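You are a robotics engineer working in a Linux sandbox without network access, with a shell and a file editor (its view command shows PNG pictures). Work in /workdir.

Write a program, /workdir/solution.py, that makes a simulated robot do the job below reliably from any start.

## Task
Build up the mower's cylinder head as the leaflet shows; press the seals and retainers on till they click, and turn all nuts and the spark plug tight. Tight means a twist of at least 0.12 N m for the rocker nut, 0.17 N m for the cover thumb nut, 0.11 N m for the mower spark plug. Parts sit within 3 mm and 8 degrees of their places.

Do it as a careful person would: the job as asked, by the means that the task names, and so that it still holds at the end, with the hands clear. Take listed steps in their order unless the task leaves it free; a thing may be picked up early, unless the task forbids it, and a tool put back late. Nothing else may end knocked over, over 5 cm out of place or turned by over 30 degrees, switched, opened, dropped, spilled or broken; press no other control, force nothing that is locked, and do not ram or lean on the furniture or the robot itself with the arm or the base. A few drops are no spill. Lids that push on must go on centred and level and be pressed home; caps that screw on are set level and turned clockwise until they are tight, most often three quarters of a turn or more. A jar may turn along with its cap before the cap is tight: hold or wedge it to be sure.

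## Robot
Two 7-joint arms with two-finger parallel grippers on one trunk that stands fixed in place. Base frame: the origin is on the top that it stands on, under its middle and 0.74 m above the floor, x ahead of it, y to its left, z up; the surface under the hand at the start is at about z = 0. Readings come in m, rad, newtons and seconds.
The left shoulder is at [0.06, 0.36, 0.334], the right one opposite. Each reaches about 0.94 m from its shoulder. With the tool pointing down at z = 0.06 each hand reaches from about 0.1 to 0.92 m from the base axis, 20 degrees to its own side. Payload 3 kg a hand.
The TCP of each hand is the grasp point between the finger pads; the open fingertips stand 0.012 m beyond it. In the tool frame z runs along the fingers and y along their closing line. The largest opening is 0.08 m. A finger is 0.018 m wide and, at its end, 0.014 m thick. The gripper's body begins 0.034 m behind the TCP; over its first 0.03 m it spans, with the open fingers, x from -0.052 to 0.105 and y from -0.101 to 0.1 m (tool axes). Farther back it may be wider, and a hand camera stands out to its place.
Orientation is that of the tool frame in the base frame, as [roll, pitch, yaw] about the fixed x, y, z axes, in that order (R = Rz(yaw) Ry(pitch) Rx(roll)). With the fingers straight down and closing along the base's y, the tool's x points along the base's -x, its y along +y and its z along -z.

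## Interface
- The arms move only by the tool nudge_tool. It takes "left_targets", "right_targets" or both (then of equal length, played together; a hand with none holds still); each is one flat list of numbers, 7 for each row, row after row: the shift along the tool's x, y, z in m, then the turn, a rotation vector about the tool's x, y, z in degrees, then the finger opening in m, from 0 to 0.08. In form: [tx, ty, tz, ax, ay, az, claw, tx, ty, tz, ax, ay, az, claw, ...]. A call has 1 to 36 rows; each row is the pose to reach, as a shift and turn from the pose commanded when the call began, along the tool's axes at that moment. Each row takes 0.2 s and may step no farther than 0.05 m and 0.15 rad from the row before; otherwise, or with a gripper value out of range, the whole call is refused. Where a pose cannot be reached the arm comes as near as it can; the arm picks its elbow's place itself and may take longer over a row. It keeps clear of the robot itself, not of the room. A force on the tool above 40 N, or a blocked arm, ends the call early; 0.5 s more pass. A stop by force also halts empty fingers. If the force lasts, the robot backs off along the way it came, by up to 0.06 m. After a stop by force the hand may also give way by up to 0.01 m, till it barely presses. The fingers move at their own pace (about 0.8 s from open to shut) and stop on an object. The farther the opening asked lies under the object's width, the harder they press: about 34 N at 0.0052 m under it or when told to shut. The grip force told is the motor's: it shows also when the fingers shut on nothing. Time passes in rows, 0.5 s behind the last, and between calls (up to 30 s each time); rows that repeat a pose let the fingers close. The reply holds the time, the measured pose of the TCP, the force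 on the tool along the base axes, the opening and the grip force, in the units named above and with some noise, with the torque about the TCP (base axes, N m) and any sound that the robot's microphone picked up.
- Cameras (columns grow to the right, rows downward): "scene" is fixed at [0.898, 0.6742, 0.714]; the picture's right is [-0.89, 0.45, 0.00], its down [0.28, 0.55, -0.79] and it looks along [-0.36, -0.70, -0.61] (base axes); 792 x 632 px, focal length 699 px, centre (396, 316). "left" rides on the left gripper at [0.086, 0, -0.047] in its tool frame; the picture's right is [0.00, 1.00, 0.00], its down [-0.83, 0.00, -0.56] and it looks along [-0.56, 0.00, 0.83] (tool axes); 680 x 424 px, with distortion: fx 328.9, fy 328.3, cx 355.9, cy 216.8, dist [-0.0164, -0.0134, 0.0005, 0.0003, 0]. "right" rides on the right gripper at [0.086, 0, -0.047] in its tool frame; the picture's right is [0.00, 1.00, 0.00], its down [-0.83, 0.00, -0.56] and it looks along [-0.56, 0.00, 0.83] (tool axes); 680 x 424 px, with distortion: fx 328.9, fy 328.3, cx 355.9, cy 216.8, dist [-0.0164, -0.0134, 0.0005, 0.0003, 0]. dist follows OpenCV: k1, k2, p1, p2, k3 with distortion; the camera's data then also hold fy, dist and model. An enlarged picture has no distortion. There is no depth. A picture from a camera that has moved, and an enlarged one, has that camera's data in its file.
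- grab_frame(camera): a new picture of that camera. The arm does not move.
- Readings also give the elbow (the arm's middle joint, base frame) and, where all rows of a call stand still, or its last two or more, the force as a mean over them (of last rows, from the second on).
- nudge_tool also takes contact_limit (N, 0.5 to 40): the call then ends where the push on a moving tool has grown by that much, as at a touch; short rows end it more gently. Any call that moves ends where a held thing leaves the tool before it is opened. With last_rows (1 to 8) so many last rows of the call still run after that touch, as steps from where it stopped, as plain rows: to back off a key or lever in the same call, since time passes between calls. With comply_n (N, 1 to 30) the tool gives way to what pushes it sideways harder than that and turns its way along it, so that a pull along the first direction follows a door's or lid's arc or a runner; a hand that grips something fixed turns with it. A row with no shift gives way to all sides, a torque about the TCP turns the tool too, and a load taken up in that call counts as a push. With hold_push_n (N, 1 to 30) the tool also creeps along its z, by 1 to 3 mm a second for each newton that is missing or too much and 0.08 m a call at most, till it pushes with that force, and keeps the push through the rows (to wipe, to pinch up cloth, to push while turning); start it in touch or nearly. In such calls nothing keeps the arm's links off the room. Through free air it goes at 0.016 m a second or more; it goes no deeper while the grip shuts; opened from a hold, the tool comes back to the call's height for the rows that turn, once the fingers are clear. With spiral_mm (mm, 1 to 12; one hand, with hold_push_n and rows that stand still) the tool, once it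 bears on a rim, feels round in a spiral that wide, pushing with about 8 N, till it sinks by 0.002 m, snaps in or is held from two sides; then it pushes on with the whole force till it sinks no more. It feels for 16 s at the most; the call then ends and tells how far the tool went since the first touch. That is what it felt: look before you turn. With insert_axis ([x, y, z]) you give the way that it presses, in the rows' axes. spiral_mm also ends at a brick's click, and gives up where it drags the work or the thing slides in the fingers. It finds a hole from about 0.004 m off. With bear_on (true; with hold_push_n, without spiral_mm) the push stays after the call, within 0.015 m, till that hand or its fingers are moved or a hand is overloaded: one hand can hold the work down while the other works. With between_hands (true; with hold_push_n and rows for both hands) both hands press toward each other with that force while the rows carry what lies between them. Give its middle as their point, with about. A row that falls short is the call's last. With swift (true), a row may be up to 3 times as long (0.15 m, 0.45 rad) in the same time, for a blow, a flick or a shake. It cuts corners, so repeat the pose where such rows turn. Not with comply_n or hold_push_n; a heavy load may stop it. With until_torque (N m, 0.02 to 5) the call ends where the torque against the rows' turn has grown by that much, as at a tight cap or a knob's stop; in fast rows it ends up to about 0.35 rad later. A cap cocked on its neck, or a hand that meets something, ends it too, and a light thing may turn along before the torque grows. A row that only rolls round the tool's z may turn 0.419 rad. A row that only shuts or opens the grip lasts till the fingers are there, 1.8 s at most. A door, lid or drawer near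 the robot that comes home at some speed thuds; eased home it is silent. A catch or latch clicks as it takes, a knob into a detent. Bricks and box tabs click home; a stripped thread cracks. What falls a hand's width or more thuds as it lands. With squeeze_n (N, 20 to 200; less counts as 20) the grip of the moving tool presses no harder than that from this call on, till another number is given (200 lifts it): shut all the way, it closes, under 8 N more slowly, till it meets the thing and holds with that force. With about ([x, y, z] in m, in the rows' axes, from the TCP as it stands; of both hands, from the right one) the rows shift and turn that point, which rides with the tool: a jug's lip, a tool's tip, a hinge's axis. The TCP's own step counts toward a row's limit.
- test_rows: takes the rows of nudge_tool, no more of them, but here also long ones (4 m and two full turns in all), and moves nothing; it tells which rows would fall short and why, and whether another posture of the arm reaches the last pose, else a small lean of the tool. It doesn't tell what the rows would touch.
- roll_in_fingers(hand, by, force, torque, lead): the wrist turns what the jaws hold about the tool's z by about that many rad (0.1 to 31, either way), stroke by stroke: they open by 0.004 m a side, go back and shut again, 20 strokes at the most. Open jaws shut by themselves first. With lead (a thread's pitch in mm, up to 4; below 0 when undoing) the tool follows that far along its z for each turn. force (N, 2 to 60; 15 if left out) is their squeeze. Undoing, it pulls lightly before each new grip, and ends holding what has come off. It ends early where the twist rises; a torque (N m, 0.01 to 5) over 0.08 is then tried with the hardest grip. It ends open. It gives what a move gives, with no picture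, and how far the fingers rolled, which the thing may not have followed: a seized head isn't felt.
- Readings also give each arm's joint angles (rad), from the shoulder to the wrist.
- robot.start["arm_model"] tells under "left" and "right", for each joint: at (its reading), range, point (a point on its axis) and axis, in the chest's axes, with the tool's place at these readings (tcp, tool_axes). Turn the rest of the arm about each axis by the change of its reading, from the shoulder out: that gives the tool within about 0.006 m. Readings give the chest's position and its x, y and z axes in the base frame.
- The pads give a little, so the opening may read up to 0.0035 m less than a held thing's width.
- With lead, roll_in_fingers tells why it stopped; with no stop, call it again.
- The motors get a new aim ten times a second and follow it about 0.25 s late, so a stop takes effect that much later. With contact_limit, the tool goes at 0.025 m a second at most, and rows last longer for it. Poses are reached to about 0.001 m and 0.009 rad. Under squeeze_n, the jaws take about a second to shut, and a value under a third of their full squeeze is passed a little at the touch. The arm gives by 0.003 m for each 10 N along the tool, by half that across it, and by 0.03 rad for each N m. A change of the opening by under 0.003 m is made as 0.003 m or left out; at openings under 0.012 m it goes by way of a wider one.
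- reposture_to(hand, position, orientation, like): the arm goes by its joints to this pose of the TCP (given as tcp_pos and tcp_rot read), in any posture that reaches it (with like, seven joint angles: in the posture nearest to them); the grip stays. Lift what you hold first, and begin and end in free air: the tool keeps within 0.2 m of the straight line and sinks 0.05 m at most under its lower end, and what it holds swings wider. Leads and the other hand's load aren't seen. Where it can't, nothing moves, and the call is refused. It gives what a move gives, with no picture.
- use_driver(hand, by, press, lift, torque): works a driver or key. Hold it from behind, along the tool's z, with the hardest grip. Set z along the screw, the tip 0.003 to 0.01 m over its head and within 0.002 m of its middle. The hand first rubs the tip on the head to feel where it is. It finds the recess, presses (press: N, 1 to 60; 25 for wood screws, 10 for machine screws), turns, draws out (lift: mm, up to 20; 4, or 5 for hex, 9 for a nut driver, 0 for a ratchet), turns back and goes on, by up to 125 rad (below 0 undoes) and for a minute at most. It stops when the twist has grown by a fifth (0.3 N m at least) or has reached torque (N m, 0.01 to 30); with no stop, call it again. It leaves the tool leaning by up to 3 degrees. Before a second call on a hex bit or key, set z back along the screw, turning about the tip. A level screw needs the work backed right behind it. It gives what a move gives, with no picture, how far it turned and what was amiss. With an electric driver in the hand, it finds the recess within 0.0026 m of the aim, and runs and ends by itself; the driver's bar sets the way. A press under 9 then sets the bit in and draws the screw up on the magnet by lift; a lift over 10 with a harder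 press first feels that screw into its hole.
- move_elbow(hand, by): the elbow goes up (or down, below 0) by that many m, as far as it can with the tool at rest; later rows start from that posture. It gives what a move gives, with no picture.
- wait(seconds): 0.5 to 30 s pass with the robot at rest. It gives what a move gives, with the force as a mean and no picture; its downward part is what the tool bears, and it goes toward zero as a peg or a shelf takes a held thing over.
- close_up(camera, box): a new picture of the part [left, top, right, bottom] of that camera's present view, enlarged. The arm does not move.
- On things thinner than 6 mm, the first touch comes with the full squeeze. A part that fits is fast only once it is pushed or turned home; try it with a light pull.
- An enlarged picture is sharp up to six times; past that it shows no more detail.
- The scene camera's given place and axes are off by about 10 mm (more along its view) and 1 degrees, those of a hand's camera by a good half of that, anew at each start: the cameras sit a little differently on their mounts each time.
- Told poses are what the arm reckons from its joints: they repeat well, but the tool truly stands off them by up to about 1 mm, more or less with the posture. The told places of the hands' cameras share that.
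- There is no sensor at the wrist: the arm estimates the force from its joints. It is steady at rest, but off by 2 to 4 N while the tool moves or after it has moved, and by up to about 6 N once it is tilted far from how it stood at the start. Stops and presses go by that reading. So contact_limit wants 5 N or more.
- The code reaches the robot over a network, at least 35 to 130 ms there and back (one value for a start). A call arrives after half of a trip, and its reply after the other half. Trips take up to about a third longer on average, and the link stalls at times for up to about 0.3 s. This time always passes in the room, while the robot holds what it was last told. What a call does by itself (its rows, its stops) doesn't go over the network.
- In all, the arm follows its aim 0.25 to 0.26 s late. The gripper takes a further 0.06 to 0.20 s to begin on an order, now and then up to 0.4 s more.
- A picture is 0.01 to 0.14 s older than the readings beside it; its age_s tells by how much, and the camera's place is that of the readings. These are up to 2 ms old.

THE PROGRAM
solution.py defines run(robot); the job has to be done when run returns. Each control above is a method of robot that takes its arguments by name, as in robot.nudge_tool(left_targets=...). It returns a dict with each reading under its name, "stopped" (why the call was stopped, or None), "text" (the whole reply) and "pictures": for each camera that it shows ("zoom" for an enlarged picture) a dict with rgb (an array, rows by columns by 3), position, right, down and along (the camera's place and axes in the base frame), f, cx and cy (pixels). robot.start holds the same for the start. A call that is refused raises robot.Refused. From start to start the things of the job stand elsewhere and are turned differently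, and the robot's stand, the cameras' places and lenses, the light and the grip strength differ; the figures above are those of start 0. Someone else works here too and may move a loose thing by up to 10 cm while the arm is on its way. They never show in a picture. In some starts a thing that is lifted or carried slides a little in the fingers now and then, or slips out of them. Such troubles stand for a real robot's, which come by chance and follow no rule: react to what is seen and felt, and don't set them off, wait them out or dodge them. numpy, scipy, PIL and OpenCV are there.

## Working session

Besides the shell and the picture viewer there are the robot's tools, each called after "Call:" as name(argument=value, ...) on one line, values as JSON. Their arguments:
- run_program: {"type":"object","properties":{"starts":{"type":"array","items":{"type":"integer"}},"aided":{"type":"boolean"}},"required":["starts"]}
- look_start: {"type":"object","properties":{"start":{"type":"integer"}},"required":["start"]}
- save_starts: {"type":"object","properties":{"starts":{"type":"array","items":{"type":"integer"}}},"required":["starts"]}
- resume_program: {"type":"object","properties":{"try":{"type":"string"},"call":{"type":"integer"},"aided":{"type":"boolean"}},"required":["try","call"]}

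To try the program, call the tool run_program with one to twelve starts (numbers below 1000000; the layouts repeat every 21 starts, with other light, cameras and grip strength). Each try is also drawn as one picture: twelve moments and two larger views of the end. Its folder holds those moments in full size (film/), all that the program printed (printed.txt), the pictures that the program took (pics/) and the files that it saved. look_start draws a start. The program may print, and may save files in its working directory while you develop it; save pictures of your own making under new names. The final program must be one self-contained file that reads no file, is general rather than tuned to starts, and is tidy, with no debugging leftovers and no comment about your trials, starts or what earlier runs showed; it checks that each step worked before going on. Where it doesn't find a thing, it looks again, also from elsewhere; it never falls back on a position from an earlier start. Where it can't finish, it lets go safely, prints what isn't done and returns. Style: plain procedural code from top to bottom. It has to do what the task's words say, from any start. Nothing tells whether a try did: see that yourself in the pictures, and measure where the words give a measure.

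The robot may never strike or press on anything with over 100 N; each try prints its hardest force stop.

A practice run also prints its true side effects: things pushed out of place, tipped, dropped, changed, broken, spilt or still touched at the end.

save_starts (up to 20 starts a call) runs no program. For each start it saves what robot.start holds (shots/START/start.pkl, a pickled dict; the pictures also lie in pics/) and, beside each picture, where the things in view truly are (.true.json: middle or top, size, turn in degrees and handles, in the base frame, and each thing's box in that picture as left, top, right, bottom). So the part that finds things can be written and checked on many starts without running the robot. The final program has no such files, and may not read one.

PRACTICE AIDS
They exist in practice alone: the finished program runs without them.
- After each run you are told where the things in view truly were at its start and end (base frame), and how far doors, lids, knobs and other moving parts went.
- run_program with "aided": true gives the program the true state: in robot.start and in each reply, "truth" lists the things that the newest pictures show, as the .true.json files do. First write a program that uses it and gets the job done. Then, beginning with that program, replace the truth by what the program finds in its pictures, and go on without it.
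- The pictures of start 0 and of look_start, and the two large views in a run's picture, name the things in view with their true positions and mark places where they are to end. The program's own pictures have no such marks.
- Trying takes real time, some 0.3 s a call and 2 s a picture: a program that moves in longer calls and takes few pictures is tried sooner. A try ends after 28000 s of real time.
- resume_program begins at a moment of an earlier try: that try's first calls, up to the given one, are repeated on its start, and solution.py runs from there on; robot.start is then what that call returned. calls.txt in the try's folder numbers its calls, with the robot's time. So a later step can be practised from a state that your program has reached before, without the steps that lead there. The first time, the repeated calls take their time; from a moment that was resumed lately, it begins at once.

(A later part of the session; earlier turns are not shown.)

```bash
cd /workdir; for r in 031_start101 032_start215; do echo == $r; awk '/STEP gasket/,/STEP thumb/' runs/$r/log.txt | cut -c1-200 | grep -v " rate " | tail -22; done; echo == 212; awk '/STEP gasket/,/STEP cover/' runs/032_start212/log.txt | grep -v " rate \| examine " | cut -c1-220 | head -70; cat exp5.py
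```

```text
== 031_start101
 410    695  1186 shut gasket 10.90 30.80 [0.2 0.1 -0.4]
 412    696  1189 in hand gasket 0.91 [-0.3 -0.0 -0.0] [0.2 0.2 -0.3]
 414    700  1197 in hand gasket 0.92 [-0.3 0.4 -0.6] [-0.1 -0.1 -0.4]
 416    703  1201 hover [1.8 0.8 2.6] [-12.2 54.0 13.0]
 419    705  1206 seated gasket 0.73 [1.6 0.7 2.7] [-2.14 1.44 -1.19 0.69]
 419    705  1206 DONE gasket [([417, -60, 96], 89.0, 6, [83, 110])]
 419    705  1206 STEP cover right 0 0 90
 421    710  1210 scan cover(569,-419) rack(395,210) plug(376,250) thumb nut(553,-128) thumb nut(617,-115)
 422    710  1212 above cover 0.99 [-0.1 0.1 0.0] [0.99]
 422    710  1212 plan cover 88.28 0.00 38.20
 424    714  1217 before cover 0.91 [-0.2 0.2 -0.3] 
 427    719  1220 shut cover 25.50 31.30 [-0.2 0.6 -0.3]
 429    720  1223 in hand cover 0.94 [-0.1 -0.2 0.5] [-0.2 -0.0 -0.1]
 431    724  1228 in hand cover 0.83 [-0.1 -0.1 0.6] [-0.1 -0.0 -0.1]
 432    725  1230 hover [-0.1 -0.3 0.1] [-0.2 -0.0 93.3]
 433    728  1234 lowered feel [0.5 0.4 14.7] [-2.10 -1.80 -1.10]
 434    729  1236 lowered feel [0.4 0.3 14.7] [-2.00 -0.90 -1.30]
 435    735  1247   ! nudge_tool None stopped in row 3 (right hand): it sank and bears again, or is held from two sides; the commanded pose is now the measured one
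 435    735  1247 lowered spiral [0.8 -1.9 -0.8] [-0.30 -2.60 0.30]
 438    737  1250 seated cover 0.73 [0.5 -0.5 -0.5] [0.10 0.20 -0.11 1.00]
 438    737  1250 DONE cover [([416, -61, 138], 90.0, 0, [89, 186])]
 438    737  1250 STEP thumb nut right 0 -80 90
== 032_start215
 544    997  1582 shut gasket 11.10 30.60 [0.2 -0.3 0.5]
 546    998  1586 in hand gasket 0.92 [0.6 -0.2 -0.2] [0.1 0.2 -0.1]
 547   1002  1592 LETGO gasket 11 13 [471.9 39.0 125.0]
 548   1003  1593 TROUBLE let go [([416, 40, 96], 89.0, 6, [83, 110])]
 549   1003  1594   truth [([416, 40, 96], 89.0, 6, [83, 110])]
 553   1007  1600 seated gasket 0.75 [1.1 0.4 1.3] [-0.89 0.78 -1.10 0.77]
 553   1007  1600 DONE gasket [([416, 40, 96], 89.0, 6, [83, 110])]
 553   1007  1600 STEP cover right 0 0 90
 559   1017  1614 examine cover 0 [0.0 0.0 0.0] [[([606, -359, 49], 79.0, 0, [0, 97])]]
 559   1017  1614 examine cover 0 [0.0 0.0 0.0] 
 559   1017  1614 examine cover 0 [0.0 0.0 0.0] 
 559   1017  1634 examined cover 545.99 [605.7 -359.9 49.3] 0.00
 559   1017  1634 plan cover 78.29 0.00 38.20
 561   1027  1645 before cover 0.99 [-0.1 -0.0 -0.1] 
 566   1032  1652 shut cover 25.50 30.20 [0.2 0.4 0.3]
 568   1034  1656 in hand cover 0.96 [-0.5 0.0 0.4] [-0.0 0.1 -0.0]
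 569   1038  1661 LETGO cover 13 15 [415.7 39.6 261.2]
 570   1040  1662 TROUBLE let go [([415, 39, 138], 90.0, 0, [89, 186])]
 571   1040  1664   truth [([415, 39, 138], 90.0, 0, [89, 186])]
 575   1042  1670 seated cover 0.91 [0.3 -0.7 -0.3] [0.31 0.01 -0.20 1.00]
 575   1042  1670 DONE cover [([415, 39, 138], 90.0, 0, [89, 186])]
 575   1042  1670 STEP thumb nut right 0 -80 90
== 212
 557   1055  1631 STEP gasket right 0 0 90
 560   1060  1642 scan cover(596,-269) gasket(422,-308) board(422,-308) rack(254,297) plug(273,337) thumb nut(618,-30) thumb nut(551,-97)
 561   1060  1645 above gasket 1.00 [-0.2 -0.1 0.1] [1.00]
 561   1060  1646 plan gasket -80.23 0.00 23.90
 563   1066  1651 before gasket 0.81 [0.2 0.5 0.2] 
 567   1072  1657 shut gasket 10.80 32.60 [0.0 0.1 0.4]
 569   1073  1663 in hand gasket 0.94 [0.4 0.3 0.1] [-0.2 -0.2 0.1]
 570   1076  1668   ! nudge_tool thud None
 570   1076  1668 LETGO gasket 8 29 [426.5 -219.2 183.5]
 571   1078  1669 TROUBLE let go [([458, -208, 11], 143.0, 8, [0, 22])]
 572   1078  1671   truth [([458, -208, 11], 143.0, 8, [0, 22])]
 580   1090  1703 examined gasket 1079.78 [458.1 -208.7 10.8] 7.83
 586   1109  1740 examined gasket 1067.41 [457.7 -208.6 10.8] 7.81
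 586   1109  1763 make room gasket right
 592   1135  1807 examined gasket 1082.54 [457.7 -208.7 10.8] 8.10
 595   1154  1839 before gasket 0.85 [-0.4 0.1 0.4] 
 598   1158  1843 shut gasket 10.80 32.70 [0.2 0.7 -0.2]
 600   1159  1847 in hand gasket 0.91 [0.4 0.2 0.8] [0.1 0.0 -0.3]
 600   1159  1848 put down gasket [455.0 264.5 -0.2] 0.00 0.04 52.42
 601   1164  1857   ! nudge_tool None stopped in row 14 (right hand): the held thing left the tool; the commanded pose is now the measured one
 601   1164  1857 TROUBLE stopped in row 14 (right hand): the held thing left the tool [([346, 232, 8], -154.0, 177, [1, 15])]
 602   1164  1858   truth [([346, 231, 2], -154.0, 180, [0, 5])]
 606   1171  1865 elbow [-0.02 -0.46 0.64] [-0.02 -0.39 0.65]
 612   1181  1890 examined gasket 1040.63 [346.1 231.8 2.4] 0.00
 619   1204  1932 examined gasket 908.41 [346.8 231.2 1.8] 0.00
 619   1204  1955 make room gasket right
 626   1236  1988 examined gasket 809.13 [346.9 230.9 2.9] 0.00
 627   1246  1999   ! nudge_tool None stopped in row 3 (right hand): the force on the tool passed its limit at 40 N (the readings are from after the stop) (hand on the other arm); the commanded pose is now the measured o
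 627   1246  1999 TROUBLE stopped in row 3 (right hand): the force on the tool passed its limit at 40 N (the readings are from after the stop) (hand on the other arm) [([346, 231, 2], -154.0, 180, [0, 4])]
 628   1246  2001   truth [([346, 231, 2], -154.0, 180, [0, 4])]
 635   1261  2032 examined gasket 785.45 [346.9 231.2 1.8] 0.00
 635   1261  2049 make room gasket right
 642   1292  2083 examined gasket 876.04 [347.0 230.9 2.7] 0.00
 643   1302  2100   ! nudge_tool None stopped in row 3 (right hand): the force on the tool passed its limit at 40 N (the readings are from after the stop); the commanded pose is now the measured one
 643   1302  2100 TROUBLE stopped in row 3 (right hand): the force on the tool passed its limit at 40 N (the readings are from after the stop) [([346, 231, 2], -154.0, 180, [0, 4])]
 644   1302  2103   truth [([346, 231, 2], -154.0, 180, [0, 4])]
 651   1318  2142 examined gasket 778.37 [347.1 230.9 2.6] 0.00
 651   1318  2149 make room gasket right
 658   1346  2198 examined gasket 833.35 [346.8 230.8 3.0] 0.00
 659   1357  2213   ! nudge_tool None stopped in row 3 (right hand): the force on the tool passed its limit at 40 N (the readings are from after the stop); the commanded pose is now the measured one
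 659   1357  2213 TROUBLE stopped in row 3 (right hand): the force on the tool passed its limit at 40 N (the readings are from after the stop) [([346, 231, 2], -154.0, 180, [0, 4])]
 660   1357  2215   truth [([346, 231, 2], -154.0, 180, [0, 4])]
 667   1373  2246 examined gasket 823.00 [347.0 230.7 2.7] 0.00
 667   1373  2254 make room gasket right
 674   1401  2297 examined gasket 856.37 [346.9 231.0 2.4] 0.00
 675   1413  2316   ! nudge_tool None stopped in row 3 (right hand): the force on the tool passed its limit at 40 N (the readings are from after the stop); the commanded pose is now the measured one
 675   1413  2316 TROUBLE stopped in row 3 (right hand): the force on the tool passed its limit at 40 N (the readings are from after the stop) [([346, 231, 2], -154.0, 180, [0, 4])]
 676   1413  2318   truth [([346, 231, 2], -154.0, 180, [0, 4])]
 683   1429  2356 examined gasket 874.60 [347.1 230.8 3.1] 0.00
 683   1429  2364 make room gasket right
 690   1458  2411 examined gasket 795.17 [346.9 230.7 3.0] 0.00
 691   1469  2424   ! nudge_tool None stopped in row 4 (right hand): the force on the tool passed its limit at 40 N (the readings are from after the stop); the commanded pose is now the measured one
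 691   1469  2424 TROUBLE stopped in row 4 (right hand): the force on the tool passed its limit at 40 N (the readings are from after the stop) [([346, 231, 2], -154.0, 180, [0, 4])]
 692   1469  2426   truth [([346, 231, 2], -154.0, 180, [0, 4])]
 693   1473  2432 TROUBLE nudge_tool was refused: row 1 steps farther than a row can; nothing moved [([346, 231, 2], -154.0, 180, [0, 4])]
 694   1473  2434   truth [([346, 231, 2], -154.0, 180, [0, 4])]
 696   1478  2440 elbow [-0.02 -0.43 0.64] [-0.02 -0.40 0.65]
 705   1487  2461 scan cover(597,-269) rack(254,298) plug(272,338) gasket(431,-305) board(431,-305) gasket(348,234) board(348,234) thumb nut(551,-97) thumb nut(618,-30)
 707   1494  2471 scan cover(596,-269) rack(254,298) plug(272,338) gasket(431,-305) board(431,-305) gasket(348,234) board(348,234) thumb nut(551,-97) thumb nut(618,-30)
 708   1494  2474 above gasket 0.64 [-1.8 -1.2 0.0] [0.64]
 714   1503  2497 examined gasket -594.63 [416.8 -306.8 1.8] 0.00
 716   1516  2511 scan rack(254,296) plug(273,336) cover(596,-269) gasket(348,234) board(348,234) thumb nut(551,-97) thumb nut(618,-30)
 717   1516  2514 above gasket 0.53 [-2.7 -2.8 -0.0] [0.53]
 723   1527  2538 examined gasket 545.97 [347.1 230.5 4.4] 0.00
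 723   1527  2560 TROUBLE there is no way to get hold of the gasket [([346, 231, 2], -154.0, 180, [0, 4])]
 724   1527  2584   truth [([346, 231, 2], -154.0, 180, [0, 4])]
 731   1566  2617 examined gasket 542.53 [347.0 230.6 4.3] 0.00
 731   1566  2635 TROUBLE there is no way to get hold of the gasket [([346, 231, 2], -154.0, 180, [0, 4])]
 732   1566  2660   truth [([346, 231, 2], -154.0, 180, [0, 4])]
 732   1566  2660 FAILED gasket the gasket could not be fitted [([346, 231, 2], -154.0, 180, [0, 4])]
"""the whole job, with parts let go of on purpose on their way to the head, to practise the recovery"""
import numpy as np,os,re,sys,harness,traceback
from numpy.linalg import inv,norm
def plan(rng,P):
    d={13:2,14:1+(rng.random()<.4),int(rng.integers(15,18)):1}
    d[int(rng.integers(0,13))]=1
    return d
def go(P,robot):
    S=P.state; seed=int(re.findall(r'start(\d+)',os.getcwd()+' start0')[0]); rng=np.random.default_rng(seed)
    todo=plan(rng,P); cur=[0]; follow=P.follow
    def dropping(hand,poses,openings=None,**o):
        f=sys._getframe(1)
        if f.f_code.co_name=='travel' and f.f_back.f_code.co_name=='set_on' and len(poses)>6 and todo.get(cur[0],0)>0 and not S['offered']:
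            todo[cur[0]]-=1; k=int(rng.integers(3,min(14,len(poses)-2)+1)); w=S['load']['width']+12
            P.play(hand,poses[:k+2],[0 if i<k else w for i in range(k+2)][:len(poses)])
            P.note('LETGO',S['load']['kind'],k,len(poses),P.tcp(hand)[:3,3]); P.jaws(hand,0); return 'let go'
        return follow(hand,poses,openings,**o)
    P.follow=dropping
    P.begin(robot); S['wanted']={s[0] for s in P.STEPS}; P.survey()
    for i,step in enumerate(P.STEPS):
        cur[0]=i; S['wanted']={s[0] for s in P.STEPS[i:]}; P.note('STEP',*step)
        try: P.fit_part(*step)
        except P.SETBACKS as e:
            P.note('FAILED',step[0],e,robot.truth(step[0],True)); S['lost']=None
            for h in P.HANDS: P.free_hand(h)
            if step[0] in('cover','plate'): break
            S['things']=[t for t in S['things'] if not t.get('stray')]; S['fallen']=set()
    for h in P.HANDS: P.free_hand(h); P.park(h)
```

```bash
cd /workdir; cat calls.py; python3 calls.py 032_start212 592 644 -q | cut -c1-260
```

```text
import harness,sys,numpy as np
d,lo,hi=sys.argv[1],int(sys.argv[2]),int(sys.argv[3]); n=0
for nm,kw,r in harness.records('runs/'+d):
    if nm=='start': continue
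    if 'refused' in r: print('refused',r); continue
    n+=1
    if lo<=n<=hi and 'clock' not in r: print(n,nm)
    elif lo<=n<=hi:
        h='right' if 'right_targets' in kw or 'right' in (kw.get('hand'),kw.get('camera')) else 'left'
        rows=np.reshape(kw.get(h+'_targets',[]),(-1,7))
        ex={k:v for k,v in r.items() if not k.startswith(('left','right','chest','truth','text','pict','clock','stops so','mean f')) and v}
        print(n,r.get("clock"),nm[:5],h[0],len(rows),(rows[-1]*[1e3,1e3,1e3,1,1,1,1e3]).round().astype(int).tolist() if len(rows) else '',{k:v for k,v in kw.items() if 'targets' not in k and k not in('box','camera','insert_axis')} or '','->',(np.array(r[h+'_tcp_pos'])*1000).round(1).tolist(),np.degrees(r[h+'_tcp_rot']).round().astype(int).tolist(),'F',r[h+'_ft_force'],'w',round(r[h+'_gripper_width']*1000,1),r[h+'_joint angles'] if '-q' in sys.argv else '',str(ex)[:200] if ex else '')
    if n>hi: break
592 close_up
593 1152.1 nudge r 22 [-145, 41, 94, 2, 10, 162, 24]  -> [438.5, -246.0, 211.9] [-173, 1, 157] F [-0.1, 0.9, 4.1] w 24.1 [0.733, -0.246, -0.421, 2.648, -0.278, 0.817, 0.923] 
594 1153.9 nudge r 6 [15, 17, 132, 1, 2, 15, 24]  -> [425.8, -242.0, 78.8] [-172, 0, 142] F [-0.2, 0.8, 2.6] w 24.1 [0.705, 0.15, -0.361, 2.693, -0.065, 0.424, 1.061] 
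595 close_up
596 1155.0 nudge r 1 [0, 1, 22, 0, 0, 0, 24]  -> [424.3, -244.0, 56.2] [-172, 0, 142] F [0.3, -0.6, 2.3] w 24.1 [0.686, 0.227, -0.332, 2.69, -0.012, 0.353, 1.025] 
597 1156.8 nudge r 6 [0, 0, 28, 0, 0, 0, 24] {'contact_limit': 8} -> [422.3, -246.3, 28.9] [-172, 0, 142] F [0.8, -0.6, 0.8] w 24.1 [0.648, 0.321, -0.283, 2.677, 0.044, 0.274, 0.986] 
598 1157.9 nudge r 1 [0, 0, 0, 0, 0, 0, 0]  -> [422.3, -246.1, 28.8] [-171, 0, 142] F [-0.1, -0.3, 2.2] w 10.8 [0.66, 0.323, -0.293, 2.674, 0.033, 0.283, 0.997] 
599 1159.1 nudge r 3 [0, -7, -45, 0, 0, 0, 0]  -> [421.8, -246.5, 73.5] [-172, 1, 142] F [0.0, 0.6, 1.4] w 10.8 [0.714, 0.161, -0.374, 2.705, -0.072, 0.405, 1.063] 
600 close_up
601 1164.4 nudge r 23 [231, 422, -17, -7, -6, -90, 0]  -> [474.2, 99.7, 225.8] [-177, 0, -152] F [0.4, -0.8, 2.3] w 0.0 [1.007, 0.335, -0.171, 1.906, 0.016, 0.92, 0.34] {'stopped': 'stopped in row 14 (right hand): the held thing left the tool; the commanded po
602 grab_frame
603 1165.6 nudge r 1 [0, 0, 0, 0, 0, 0, 10]  -> [474.2, 99.8, 226.1] [-178, 0, -152] F [0.2, -0.7, 1.9] w 10.1 [1.005, 0.333, -0.171, 1.908, 0.017, 0.916, 0.342] 
604 1166.5 nudge r 1 [0, 0, -4, 0, 0, 0, 10]  -> [474.2, 99.8, 230.0] [-178, 0, -152] F [-0.1, 1.7, 1.3] w 10.1 [1.005, 0.328, -0.171, 1.906, 0.016, 0.925, 0.342] 
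605 1170.0 nudge r 14 [272, -460, -91, -2, 1, 28, 10]  -> [449.9, -429.9, 341.3] [-180, 0, -180] F [-0.7, 1.3, 1.1] w 10.1 [0.494, -0.578, -0.606, 2.512, -0.351, 1.148, 0.113] 
606 1171.4 move_ r 0  {'hand': 'right', 'by': 0.2} -> [450.3, -429.4, 341.1] [-180, 0, -180] F [-0.7, -0.2, 0.7] w 10.1 [0.093, -0.485, -0.248, 2.522, -0.133, 1.098, -0.072] 
607 1173.8 nudge l 8 [-58, -286, -1, 0, 28, 0, 80]  -> [507.4, 143.9, 339.2] [-180, -28, 180] F [-1.9, -1.3, 0.4] w 79.9 [0.393, 0.127, -0.017, 1.85, 0.176, 1.625, 0.342] 
608 close_up
609 1177.5 nudge l 14 [98, 135, 93, -15, -25, 59, 80]  -> [376.8, 279.4, 303.3] [180, 0, 120] F [0.2, 0.2, -0.9] w 79.9 [0.428, -0.689, -0.175, 2.775, -0.129, 1.052, -0.686] 
610 close_up
611 1180.9 nudge l 13 [-124, 148, 1, 0, 0, 80, 80]  -> [567.5, 245.8, 303.2] [180, 0, 40] F [-0.4, 1.2, -0.4] w 79.9 [0.665, -0.056, -0.44, 2.208, -0.028, 0.984, -2.206] 
612 close_up
613 1192.3 nudge l 19 [27, -217, -37, 0, 0, -140, 80]  -> [450.2, 429.7, 340.2] [-180, 0, -180] F [-0.5, -1.2, -0.1] w 79.9 [0.155, -0.494, -0.307, 2.524, -0.159, 1.098, -0.04] 
614 1196.3 nudge r 16 [63, 635, -6, 0, 28, 0, 80]  -> [386.7, 204.4, 344.9] [-180, -28, 180] F [2.9, -0.3, -1.6] w 79.9 [0.649, 0.546, 0.382, 1.306, 0.213, 1.592, 0.99] 
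615 close_up
616 1201.2 nudge r 20 [-7, -125, 40, 24, -20, -98, 80]  -> [373.6, 78.8, 306.3] [-180, 0, -80] F [0.5, -1.3, 0.7] w 79.9 [0.435, 0.002, 0.515, 2.136, -0.002, 1.002, -0.798] 
617 close_up
618 1204.4 nudge r 12 [-128, -153, 0, 0, 0, -80, 80]  -> [501.0, 231.7, 305.7] [-180, 0, 0] F [0.3, -1.3, 2.4] w 79.9 [0.557, 0.735, 0.588, 1.162, -0.386, 1.354, -2.039] 
619 close_up
620 1226.5 nudge r 24 [-81, 25, -35, -34, 6, 157, 80]  -> [420.5, 207.8, 341.1] [-180, -25, -160] F [1.5, 0.1, 0.5] w 79.9 [0.798, 0.731, 0.236, 0.953, 0.096, 1.819, 0.665] 
621 1228.1 nudge r 5 [34, 9, 10, -9, 3, 18, 80]  -> [383.7, 203.5, 345.7] [180, -28, -180] F [1.9, 0.7, -0.3] w 79.9 [0.752, 0.518, 0.237, 1.319, 0.286, 1.597, 0.942] 
622 close_up
623 1233.0 nudge r 20 [-10, -125, 39, 25, -20, -98, 80]  -> [374.5, 78.5, 306.3] [-180, 0, -80] F [1.4, -0.3, 2.1] w 79.9 [0.588, 0.002, 0.361, 2.136, -0.003, 1.002, -0.798] 
624 close_up
625 1236.2 nudge r 12 [-128, -152, 0, 0, 0, -80, 80]  -> [501.5, 231.5, 305.6] [180, 0, 0] F [0.1, 0.9, 0.6] w 79.9 [0.63, 0.705, 0.463, 1.168, -0.298, 1.337, -2.072] 
626 close_up
627 1245.5 nudge r 11 [-152, -60, 243, 0, 0, -26, 24]  -> [486.3, 241.4, 284.8] [-179, 1, 5] F [1.1, -0.1, 0.6] w 23.8 [0.576, 0.731, 0.567, 1.22, -0.363, 1.292, -2.101] {'stopped': 'stopped in row 3 (right hand): the force on the tool passed its limit at 40 N
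628 grab_frame
629 1251.4 nudge r 24 [-71, 27, -53, -34, 6, 161, 80]  -> [418.1, 207.6, 339.1] [-180, -24, -160] F [1.1, 0.2, -0.6] w 79.9 [0.819, 0.714, 0.197, 0.983, 0.119, 1.803, 0.644] 
630 1253.0 nudge r 5 [33, 8, 8, -9, 4, 18, 80]  -> [384.3, 203.1, 345.6] [180, -28, -180] F [2.5, -0.1, 0.8] w 79.9 [0.782, 0.52, 0.197, 1.311, 0.304, 1.607, 0.929] 
631 close_up
632 1257.6 nudge r 19 [-9, -125, 40, 25, -20, -97, 80]  -> [374.3, 78.2, 306.1] [180, 0, -80] F [-0.3, 0.8, 1.3] w 79.9 [0.632, 0.003, 0.318, 2.133, -0.003, 1.007, -0.789] 
633 close_up
634 1261.2 nudge r 14 [-129, -151, -1, 0, 0, -80, 80]  -> [501.0, 231.7, 306.7] [-180, 0, 1] F [0.0, -1.0, 1.8] w 79.9 [0.651, 0.695, 0.431, 1.175, -0.279, 1.33, -2.093] 
635 close_up
636 1281.9 nudge r 24 [-81, 24, -35, -35, 6, 157, 80]  -> [420.0, 207.1, 341.2] [-180, -25, -160] F [3.3, 0.4, -0.1] w 79.9 [0.866, 0.716, 0.106, 0.967, 0.182, 1.819, 0.628] 
637 1283.5 nudge r 5 [33, 9, 10, -9, 3, 18, 80]  -> [384.8, 203.6, 345.8] [-180, -28, -180] F [2.7, -0.2, 0.9] w 79.9 [0.852, 0.515, 0.101, 1.307, 0.34, 1.616, 0.911] 
638 close_up
639 1288.2 nudge r 19 [-8, -125, 40, 24, -20, -98, 80]  -> [372.6, 79.0, 306.2] [-180, 0, -80] F [-1.0, 0.6, 0.2] w 79.9 [0.726, 0.0, 0.225, 2.14, 0.002, 1.0, -0.796] 
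640 close_up
641 1291.6 nudge r 13 [-127, -154, 1, 0, 0, -80, 80]  -> [502.6, 230.6, 305.1] [-180, 0, 0] F [-0.1, 1.5, 1.5] w 79.9 [0.737, 0.674, 0.29, 1.18, -0.182, 1.314, -2.129] 
642 close_up
643 1302.2 nudge r 11 [-153, -61, 243, 0, 0, -26, 24]  -> [479.1, 245.4, 273.9] [-179, 1, 8] F [-0.9, 0.4, 1.0] w 32.4 [0.737, 0.684, 0.326, 1.253, -0.19, 1.236, -2.218] {'stopped': 'stopped in row 3 (right hand): the force on the tool passed its limit at 40 N
644 grab_frame
```

```bash
cd /workdir; for r in 032_start225 032_start221 032_start211 032_start213; do echo == $r; awk '/STEP gasket/,/STEP cover/' runs/$r/log.txt | grep -v " rate \| examine \|  truth\|elbow" | cut -c1-200 | head -52; done
```

```text
== 032_start225
 468    812  1312 STEP gasket right 0 0 90
 471    817  1319 scan cover(579,-211) gasket(410,-170) board(410,-170) rack(293,434) plug(273,473) thumb nut(595,103) thumb nut(564,42)
 472    817  1320 above gasket 0.95 [-0.1 -0.0 0.1] [0.95]
 472    817  1321 make room cover right
 474    820  1324 scan cover(579,-212) gasket(410,-170) board(410,-170) rack(293,434) plug(273,473) thumb nut(595,103) thumb nut(564,42)
 475    820  1326 above cover 0.93 [-0.1 0.0 -0.0] [0.93]
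 477    824  1331 before cover 0.96 [-0.0 -0.1 -0.2] 
 482    830  1337 shut cover 25.30 31.30 [0.3 0.5 -0.1]
 484    831  1340 in hand cover 0.96 [0.3 -0.1 -0.1] [-0.0 -0.0 -0.1]
 484    831  1340 put down cover [605.0 -284.8 0.7] 0.00 0.29 62.60
 490    842  1356 scan cover(605,-285) gasket(411,-170) board(411,-170) rack(293,434) plug(273,473) thumb nut(595,103) thumb nut(564,42)
 491    842  1358 above gasket 0.97 [-0.0 0.0 0.1] [0.97]
 491    842  1358 plan gasket 90.20 11.00 23.90
 493    848  1364 before gasket 0.92 [-0.2 -0.3 0.1] 
 497    853  1369 shut gasket 11.00 31.40 [-0.2 0.3 0.3]
 499    854  1373 in hand gasket 0.91 [0.9 -0.3 -1.0] [0.2 0.4 0.3]
 500    858  1378 LETGO gasket 11 13 [471.4 141.3 127.1]
 501    859  1380 TROUBLE let go [([413, 141, 96], 88.0, 6, [82, 110])]
 506    862  1386 seated gasket 0.89 [-2.1 0.7 9.0] [-5.43 -2.19 -1.68 0.79]
 508    864  1389 seated gasket 0.89 [-1.6 0.9 7.8] [-4.47 -1.85 -1.44 0.99]
 510    868  1394 seated gasket 0.94 [-2.1 0.8 9.3] [-4.72 -1.66 -1.47 1.00]
 510    868  1394 DOUBT gasket False [([413, 141, 96], 88.0, 6, [82, 110])]
 517    882  1414 examined gasket 713.02 [412.7 140.7 95.0] 5.89
 524    903  1440 examined gasket 626.08 [412.9 141.3 96.2] 6.03
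 524    903  1556 TROUBLE there is no way to get hold of the gasket [([413, 141, 96], 88.0, 6, [82, 110])]
 531    944  1609 examined gasket 634.45 [413.0 141.5 95.9] 6.04
 531    944  1640 make room gasket left
 538    975  1689 examined gasket 698.27 [412.9 140.9 95.3] 5.87
 545   1019  1797 examined gasket 650.39 [413.0 141.5 96.5] 5.92
 545   1019  1817 make room gasket left
 552   1048  1858 examined gasket 739.95 [413.0 141.0 95.7] 5.70
 560   1094  1953 examined gasket 626.12 [413.0 141.4 95.9] 6.07
 560   1094  1969 make room gasket left
 567   1121  2006 examined gasket 710.76 [412.8 140.8 95.3] 5.93
 574   1164  2089 examined gasket 631.30 [413.0 141.4 96.1] 6.06
 574   1164  2098 make room gasket left
 581   1192  2142 examined gasket 711.78 [412.7 140.8 95.4] 5.87
 588   1233  2230 examined gasket 622.87 [412.9 141.5 95.8] 6.16
 588   1233  2328 TROUBLE there is no way to get hold of the gasket [([413, 141, 96], 88.0, 6, [82, 110])]
 595   1276  2386 examined gasket 644.44 [413.0 141.3 96.2] 5.98
 595   1276  2396 make room gasket left
 602   1304  2438 examined gasket 689.62 [412.7 140.9 95.2] 5.73
 610   1349  2519 examined gasket 642.31 [413.0 141.4 96.1] 5.95
 610   1349  2533 make room gasket left
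 617   1379  2578 examined gasket 712.14 [412.7 140.8 95.2] 5.84
 624   1422  2662 examined gasket 621.40 [412.9 141.3 96.1] 5.97
 624   1422  2739 TROUBLE there is no way to get hold of the gasket [([413, 141, 96], 88.0, 6, [82, 110])]
 631   1463  2796 examined gasket 648.41 [412.8 141.2 96.3] 5.94
 631   1463  2869 TROUBLE there is no way to get hold of the gasket [([413, 141, 96], 88.0, 6, [82, 110])]
 638   1505  2933 examined gasket 652.33 [412.9 141.3 96.3] 5.89
 638   1505  3004 TROUBLE there is no way to get hold of the gasket [([413, 141, 96], 88.0, 6, [82, 110])]
 645   1546  3060 examined gasket 668.49 [413.0 141.4 96.0] 6.02
== 032_start221
 447    743  1175 STEP gasket right 0 0 90
 451    749  1182 scan gasket(361,-378) board(361,-378) rack(355,281) plug(342,323) cover(583,-391) thumb nut(541,-158) thumb nut(588,-161)
 452    749  1184 above gasket 0.99 [-0.2 -0.1 0.1] [0.99]
 452    749  1184 plan gasket 115.81 11.00 23.90
 454    756  1190 before gasket 0.95 [-0.7 0.2 0.2] 
 457    759  1194 shut gasket 11.30 25.60 [0.0 -0.3 -0.3]
 459    760  1197 in hand gasket 0.86 [0.5 0.0 -0.6] [-0.1 0.1 0.2]
 460    764  1202 LETGO gasket 11 13 [471.8 -59.4 125.1]
 461    765  1203 TROUBLE let go [([410, -69, 104], 89.0, 7, [95, 113])]
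 466    768  1209 seated gasket 0.32 [0.3 -0.0 -0.6] [-0.07 0.15 0.77 0.54]
 468    771  1212 seated gasket 0.39 [1.0 -0.1 6.3] [-0.92 -3.13 -1.35 0.79]
 470    775  1216 seated gasket 0.46 [-0.8 0.0 -0.3] [-0.89 -0.42 -0.73 0.62]
 470    775  1216 DOUBT gasket False [([410, -69, 103], 89.0, 16, [84, 122])]
 476    785  1234 examined gasket 447.57 [410.8 -68.0 102.5] 16.61
 482    804  1261 examined gasket 453.04 [410.8 -68.1 103.1] 16.74
 482    804  1271 make room gasket right
 488    830  1301 examined gasket 545.40 [410.3 -67.8 103.2] 16.59
 493    846  1320 shut gasket 11.00 25.90 [-0.5 0.2 -0.3]
 494    847  1322   ! nudge_tool None stopped in row 3 (right hand): the held thing left the tool; the commanded pose is now the measured one
 494    847  1322 TROUBLE the gasket is not in the hand [([411, -64, 104], 90.0, 16, [85, 122])]
 499    850  1328 seated gasket 0.40 [0.0 -0.3 0.8] [0.04 0.62 1.01 0.50]
 501    852  1331 seated gasket 0.39 [-1.8 -0.7 -1.9] [0.42 -0.32 -0.95 0.97]
 503    856  1336 seated gasket 0.34 [-1.2 0.2 0.7] [-1.08 0.02 -1.29 0.74]
 503    856  1336 DOUBT gasket False [([411, -64, 104], 90.0, 16, [85, 122])]
 509    866  1353 examined gasket 477.77 [411.5 -62.8 103.3] 16.38
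 516    884  1378 examined gasket 513.97 [411.0 -63.1 103.3] 16.40
 516    884  1378 plan gasket 90.16 5.60 23.90
 521    895  1389 shut gasket 11.30 26.60 [-0.1 -0.2 0.2]
 523    896  1392 in hand gasket 0.62 [-0.1 -0.4 2.0] [0.4 1.0 0.5]
 524    898  1395   ! nudge_tool thud None
 524    898  1395 LETGO gasket 3 7 [473.2 -59.1 168.9]
 525    899  1396 TROUBLE let go [([419, -60, 96], 93.0, 7, [81, 111])]
 530    902  1402 seated gasket 0.60 [-0.8 0.6 4.6] [-2.91 -0.10 1.96 0.79]
 532    904  1405 seated gasket 0.59 [-0.6 -0.0 -2.4] [1.05 0.97 -0.03 0.61]
 532    904  1405 DONE gasket [([419, -60, 96], 93.0, 7, [81, 111])]
 532    904  1405 STEP cover right 0 0 90
== 032_start211
 588   1005  1569 STEP gasket right 0 0 90
 592   1012  1578 scan cover(568,-257) gasket(408,-305) board(408,-305) rack(383,336) plug(375,380) thumb nut(602,-63) thumb nut(622,-108)
 593   1012  1580 above gasket 0.98 [-0.2 -0.0 0.1] [0.98]
 593   1012  1581 make room cover right
 595   1015  1585 scan cover(567,-256) gasket(408,-305) board(408,-305) rack(383,336) plug(375,380) thumb nut(601,-62) thumb nut(620,-107)
 596   1015  1587 above cover 0.96 [-0.1 0.0 0.1] [0.96]
 598   1020  1592 before cover 0.91 [-0.2 -0.3 -0.0] 
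 601   1024  1596 shut cover 25.30 33.10 [0.0 0.0 0.4]
 603   1025  1601 in hand cover 0.93 [0.5 0.2 0.7] [0.1 -0.1 -0.0]
 603   1025  1601 put down cover [605.0 -384.5 0.3] 0.00 -0.00 58.59
 609   1036  1619 scan cover(605,-385) gasket(408,-305) board(408,-305) rack(383,336) plug(375,380) thumb nut(601,-62) thumb nut(620,-107)
 610   1036  1621 above gasket 0.96 [-0.1 -0.1 0.2] [0.96]
 610   1036  1621 plan gasket 96.15 11.00 23.90
 612   1041  1627 before gasket 0.83 [-0.5 0.4 0.1] 
 616   1046  1633 shut gasket 11.20 32.80 [0.5 0.3 -0.1]
 618   1047  1638 in hand gasket 0.92 [0.9 0.7 -0.1] [0.0 0.1 -0.3]
 619   1050  1643   ! nudge_tool thud None
 619   1050  1643 LETGO gasket 5 14 [468.1 -129.2 184.8]
 620   1052  1644 TROUBLE let go [([412, -164, 10], 93.0, 5, [0, 21])]
 629   1065  1679 examined gasket 1088.08 [412.6 -162.9 10.9] 5.41
 635   1085  1719 examined gasket 1075.17 [412.8 -163.0 11.0] 5.46
 635   1085  1719 plan gasket 93.31 5.46 23.90
 637   1095  1730 before gasket 0.96 [-1.2 0.0 0.2] 
 642   1100  1737 shut gasket 10.90 33.10 [0.2 -0.3 -0.0]
 644   1102  1741 in hand gasket 0.94 [-0.2 0.4 0.7] [0.4 0.4 -0.2]
 645   1105  1747 LETGO gasket 7 11 [468.7 40.2 162.1]
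 646   1106  1748 TROUBLE let go [([414, 23, 135], 91.0, 26, [94, 177])]
 651   1109  1756 seated gasket 0.15 [-0.7 -0.2 1.7] [-1.08 0.60 -1.98 0.56]
 653   1111  1761 seated gasket 0.37 [0.1 -0.2 -2.9] [-0.06 1.31 0.08 0.71]
 655   1115  1767 seated gasket 0.48 [-0.4 0.2 -3.0] [0.40 0.81 0.02 0.36]
 655   1115  1767 DOUBT gasket False [([414, 23, 135], 91.0, 26, [94, 177])]
 663   1130  1806 examined gasket 588.97 [415.4 22.9 135.5] 25.56
 670   1152  1839 examined gasket 544.45 [414.9 23.4 134.3] 25.41
 670   1152  1843 make room gasket left
 677   1176  1893 examined gasket 633.50 [415.3 23.0 135.6] 25.61
 679   1189  1908 before gasket 0.96 [-0.4 -0.3 1.5] 
 683   1193  1912 shut gasket 11.10 32.90 [0.4 -0.1 0.0]
 685   1195  1917 in hand gasket 0.91 [-0.5 -1.1 1.1] [-0.3 -0.4 0.0]
 685   1195  1922 TROUBLE there is no free place for the gasket [([414, 23, 180], 91.0, 26, [138, 221])]
 686   1195  1927 put down gasket [530.0 265.2 13.6] 0.00 0.35 -49.09
 692   1208  1939 make room gasket left
 698   1218  1957 examined gasket 1101.41 [529.6 265.0 4.1] 0.00
 700   1228  1968 before gasket 0.82 [-1.1 -0.1 1.9] 
 703   1232  1971 shut gasket 10.90 32.70 [-0.2 -0.2 -0.5]
 705   1233  1976 in hand gasket 0.96 [-0.2 1.0 0.1] [0.0 -0.2 0.5]
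 705   1233  1978 put down gasket [555.0 -184.8 1.3] 0.00 -0.11 -48.51
 706   1237  1982   ! nudge_tool thud stopped in row 6 (left hand): the held thing left the tool; the commanded pose is now the measured one
 706   1237  1982 TROUBLE stopped in row 6 (left hand): the held thing left the tool [([548, 256, 2], 132.0, 0, [0, 4])]
 715   1248  2011 examined gasket 1104.23 [548.8 256.2 3.7] 0.00
 715   1248  2015 make room gasket left
 722   1269  2049 examined gasket 1119.81 [549.6 255.9 3.3] 0.00
 724   1281  2060 before gasket 0.81 [-1.2 -0.0 2.7] 
== 032_start213
 499    936  1453 STEP gasket right 0 0 90
 503    944  1462 scan cover(585,-261) gasket(409,-270) board(409,-270) rack(372,329) plug(379,373) thumb nut(547,-68) thumb nut(578,-119) rocker nut(358,413)
 504    944  1464 above gasket 0.85 [-0.1 -0.1 0.2] [0.85]
 504    944  1464 make room cover right
 506    947  1468 scan cover(585,-261) gasket(409,-271) board(409,-271) rack(372,329) plug(379,373) thumb nut(578,-119) thumb nut(548,-67) rocker nut(358,413)
 507    947  1470 above cover 0.94 [-0.2 0.1 -0.0] [0.94]
 509    952  1475 before cover 0.87 [-0.3 0.1 -0.1] 
 514    958  1482 shut cover 25.40 26.30 [0.6 0.0 0.6]
 516    959  1485 in hand cover 0.91 [0.2 0.6 1.0] [0.3 -0.2 0.0]
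 516    959  1486 put down cover [605.0 -385.6 0.2] 0.00 -0.11 55.21
 522    970  1502 scan cover(605,-386) gasket(409,-271) board(409,-271) rack(372,329) plug(379,373) thumb nut(578,-119) thumb nut(548,-67) rocker nut(358,413)
 523    970  1504 above gasket 0.93 [-0.0 -0.1 0.2] [0.93]
 523    970  1504 plan gasket 89.97 11.00 23.90
 525    976  1510 before gasket 0.88 [-0.3 0.4 0.4] 
 528    980  1516 shut gasket 11.30 25.90 [0.1 -0.7 0.1]
 530    981  1521 in hand gasket 0.87 [0.7 0.3 0.0] [0.4 0.2 -0.2]
 531    984  1526 LETGO gasket 6 13 [470.1 -47.3 184.0]
 532    986  1527 TROUBLE let go [([390, -119, 10], 115.0, 6, [-2, 23])]
 542   1002  1556 examined gasket 844.06 [388.5 -118.9 10.5] 5.40
 549   1024  1600 examined gasket 1097.79 [388.9 -119.3 11.8] 5.17
 549   1024  1602 make room gasket right
 555   1045  1645 examined gasket 1084.43 [388.9 -119.3 11.3] 5.61
 557   1056  1658 before gasket 0.98 [0.2 -0.0 0.3] 
 560   1060  1663 shut gasket 11.20 26.10 [-0.2 0.3 0.3]
 562   1062  1668 in hand gasket 0.97 [-0.2 -0.1 0.5] [0.2 0.4 -0.0]
 562   1062  1672 TROUBLE there is no free place for the gasket [([389, -118, 55], 115.0, 6, [43, 68])]
 572   1084  1722 examined gasket 1099.88 [388.4 -120.0 11.1] 5.26
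 578   1104  1767 examined gasket 1066.73 [388.8 -119.9 11.7] 5.60
 578   1104  1768 plan gasket 114.41 5.60 23.90
 580   1115  1781 before gasket 0.94 [0.2 -0.1 -0.4] 
 585   1121  1790 shut gasket 11.00 26.20 [-0.5 -0.7 -0.5]
 587   1123  1795 in hand gasket 0.96 [-0.1 0.2 0.2] [-0.1 0.3 0.0]
 588   1125  1799 LETGO gasket 3 10 [454.3 -29.2 195.0]
 589   1126  1801 TROUBLE let go [([396, -106, 47], 112.0, 36, [-19, 113])]
 600   1144  1844 examined gasket 603.48 [394.7 -105.9 46.8] 35.49
 607   1167  1880 examined gasket 874.49 [395.2 -106.4 46.8] 35.57
 607   1167  1880 plan gasket 106.07 30.42 23.90
 609   1177  1891 before gasket 0.93 [0.3 -0.4 1.0] 
 612   1181  1895 shut gasket 11.20 25.70 [0.6 -0.1 0.2]
 614   1182  1901 in hand gasket 0.81 [0.6 -0.7 0.5] [0.8 0.3 0.3]
 616   1187  1911 in hand gasket 0.89 [0.9 -0.5 0.1] [-0.2 0.4 0.6]
 618   1190  1914 hover [-0.4 0.1 0.2] [-0.9 54.0 17.0]
 621   1192  1917 seated gasket 0.87 [-0.7 -0.5 0.5] [0.24 0.37 -0.15 0.72]
 621   1192  1917 DONE gasket [([415, 39, 87], 90.0, 0, [85, 89])]
 621   1192  1917 STEP cover right 0 0 90
```

```bash
cd /workdir; cat t35.py; python3 t35.py 2>&1 | tail -50 | cut -c1-200
```

```text
import glob,re,collections,numpy as np
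D=collections.defaultdict(list); SL=collections.defaultdict(list); N=collections.Counter(); per={}
for d in sorted(glob.glob('runs/0*')):
    if int(d[5:8])<25: continue
    try: L=open(d+'/log.txt').read().split('\n')
    except OSError: continue
    kind=None; ev=[]; last=None
    for l in L:
        m=re.match(r'\s*(\d+)\s+(\d+)\s+\d+ (.*)',l)
        if not m: continue
        t=m.group(3)
        m=re.match(r'shut ([a-z ]+) ',t)
        if m: kind=m.group(1); N[kind]+=1; looks=0
        if t.startswith('TROUBLE') and ('left the tool' in t or 'not in the hand' in t):
            r=re.search(r'row (\d+)',t); D[kind].append((r.group(1) if r else '-')+('c' if looks else 'l')); ev.append('DROP '+kind)
        m=re.match(r'in hand ([a-z ]+) (\S+) \[(.*?)\] \[(.*?)\]',t)
        if m:
            looks+=1; sh=np.array(m.group(3).split(),float); ro=np.array(m.group(4).split(),float)
            if abs(sh[2])>2.3 or np.linalg.norm(ro)>3.5: SL[m.group(1)].append('%d:%.0f/%.0f'%(looks,sh[2],np.linalg.norm(ro))); ev.append('slide '+m.group(1))
    print(d[5:],ev)
for k in N: print(k,N[k],'drops',D[k],'slides',SL[k])
029_start23 ['slide spring', 'slide pushrod']
029_start24 ['DROP gasket']
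029_start31 []
029_start33 []
029_start35 ['slide rocker', 'slide cover']
029_start36 ['slide plate', 'DROP rocker nut', 'DROP rocker nut', 'slide gasket']
029_start40 ['slide retainer', 'DROP gasket', 'DROP cover']
030_start25 []
030_start27 ['slide spring', 'DROP retainer', 'DROP retainer', 'slide rocker nut', 'slide rocker nut']
030_start28 []
030_start29 []
030_start30 ['slide rocker nut']
030_start32 ['DROP seal', 'DROP pushrod', 'DROP rocker', 'slide rocker']
030_start37 ['DROP seal', 'slide spring', 'slide pushrod']
030_start38 ['slide retainer', 'slide pushrod', 'slide cover']
031_start100 ['DROP gasket']
031_start101 []
031_start102 []
031_start103 ['slide spring', 'slide plug']
031_start105 ['DROP rocker', 'DROP cover']
031_start106 []
031_start107 []
031_start108 []
031_start109 ['slide cover']
031_start110 ['slide seal']
031_start27 ['DROP seal', 'slide spring', 'slide retainer', 'DROP rocker', 'slide rocker nut', 'slide rocker nut']
031_start37 ['DROP plate', 'slide pushrod', 'DROP gasket']
032_start211 ['DROP retainer', 'DROP rocker nut', 'DROP gasket']
032_start212 ['DROP rocker', 'DROP gasket', 'DROP plug']
032_start213 ['slide rocker', 'DROP thumb nut', 'DROP thumb nut']
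032_start214 ['DROP rocker', 'DROP rocker', 'slide gasket', 'DROP gasket']
032_start215 ['slide thumb nut']
032_start216 []
032_start217 ['slide rocker', 'DROP rocker']
032_start218 []
032_start219 ['slide spring', 'slide rocker', 'slide gasket', 'DROP gasket', 'DROP gasket', 'slide gasket', 'DROP gasket']
032_start220 ['DROP spring', 'slide spring', 'slide gasket', 'DROP gasket']
032_start221 ['DROP gasket']
032_start225 ['DROP spring', 'slide spring']
retainer 121 drops ['-l', '-l', '-l', '-l'] slides ['1:4/1', '2:-2/1', '1:-3/0', '2:-2/2']
seal 113 drops ['6c', '10c', '12c'] slides ['1:-3/0']
pushrod 98 drops ['-l'] slides ['1:-4/0', '3:-3/1', '2:-8/1', '2:-7/0']
plate 55 drops ['-l'] slides ['1:-3/2']
rocker 125 drops ['13c', '10c', '-l', '4c', '9c', '19l', '-c'] slides ['2:-8/1', '1:-4/0', '2:-4/1', '1:-0/10', '2:-3/0']
plug 52 drops ['-l'] slides ['2:-3/1', '2:-3/1']
spring 114 drops ['-l', '-l'] slides ['2:-3/1', '1:3/3', '2:3/5', '2:2/4', '1:6/3', '2:2/5', '1:-10/1', '2:2/0', '2:-4/1']
thumb nut 99 drops ['-l', '-l'] slides ['1:2/4']
cover 67 drops ['-l', '4c'] slides ['2:-4/2', '1:-3/4', '1:-4/3']
rocker nut 113 drops ['-l', '-l', '-l', '9c'] slides ['1:0/4', '2:-3/6', '1:0/4', '2:1/4', '1:-0/4', '2:-0/4']
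gasket 81 drops ['-l', '-l', '-l', '7c', '-l', '10c', '8c', '6c', '14c', '3c', '6c', '-l', '1c', '3c', '-l'] slides ['1:10/10', '1:3/6', '1:1/4', '1:-11/0', '1:-6/5']
```

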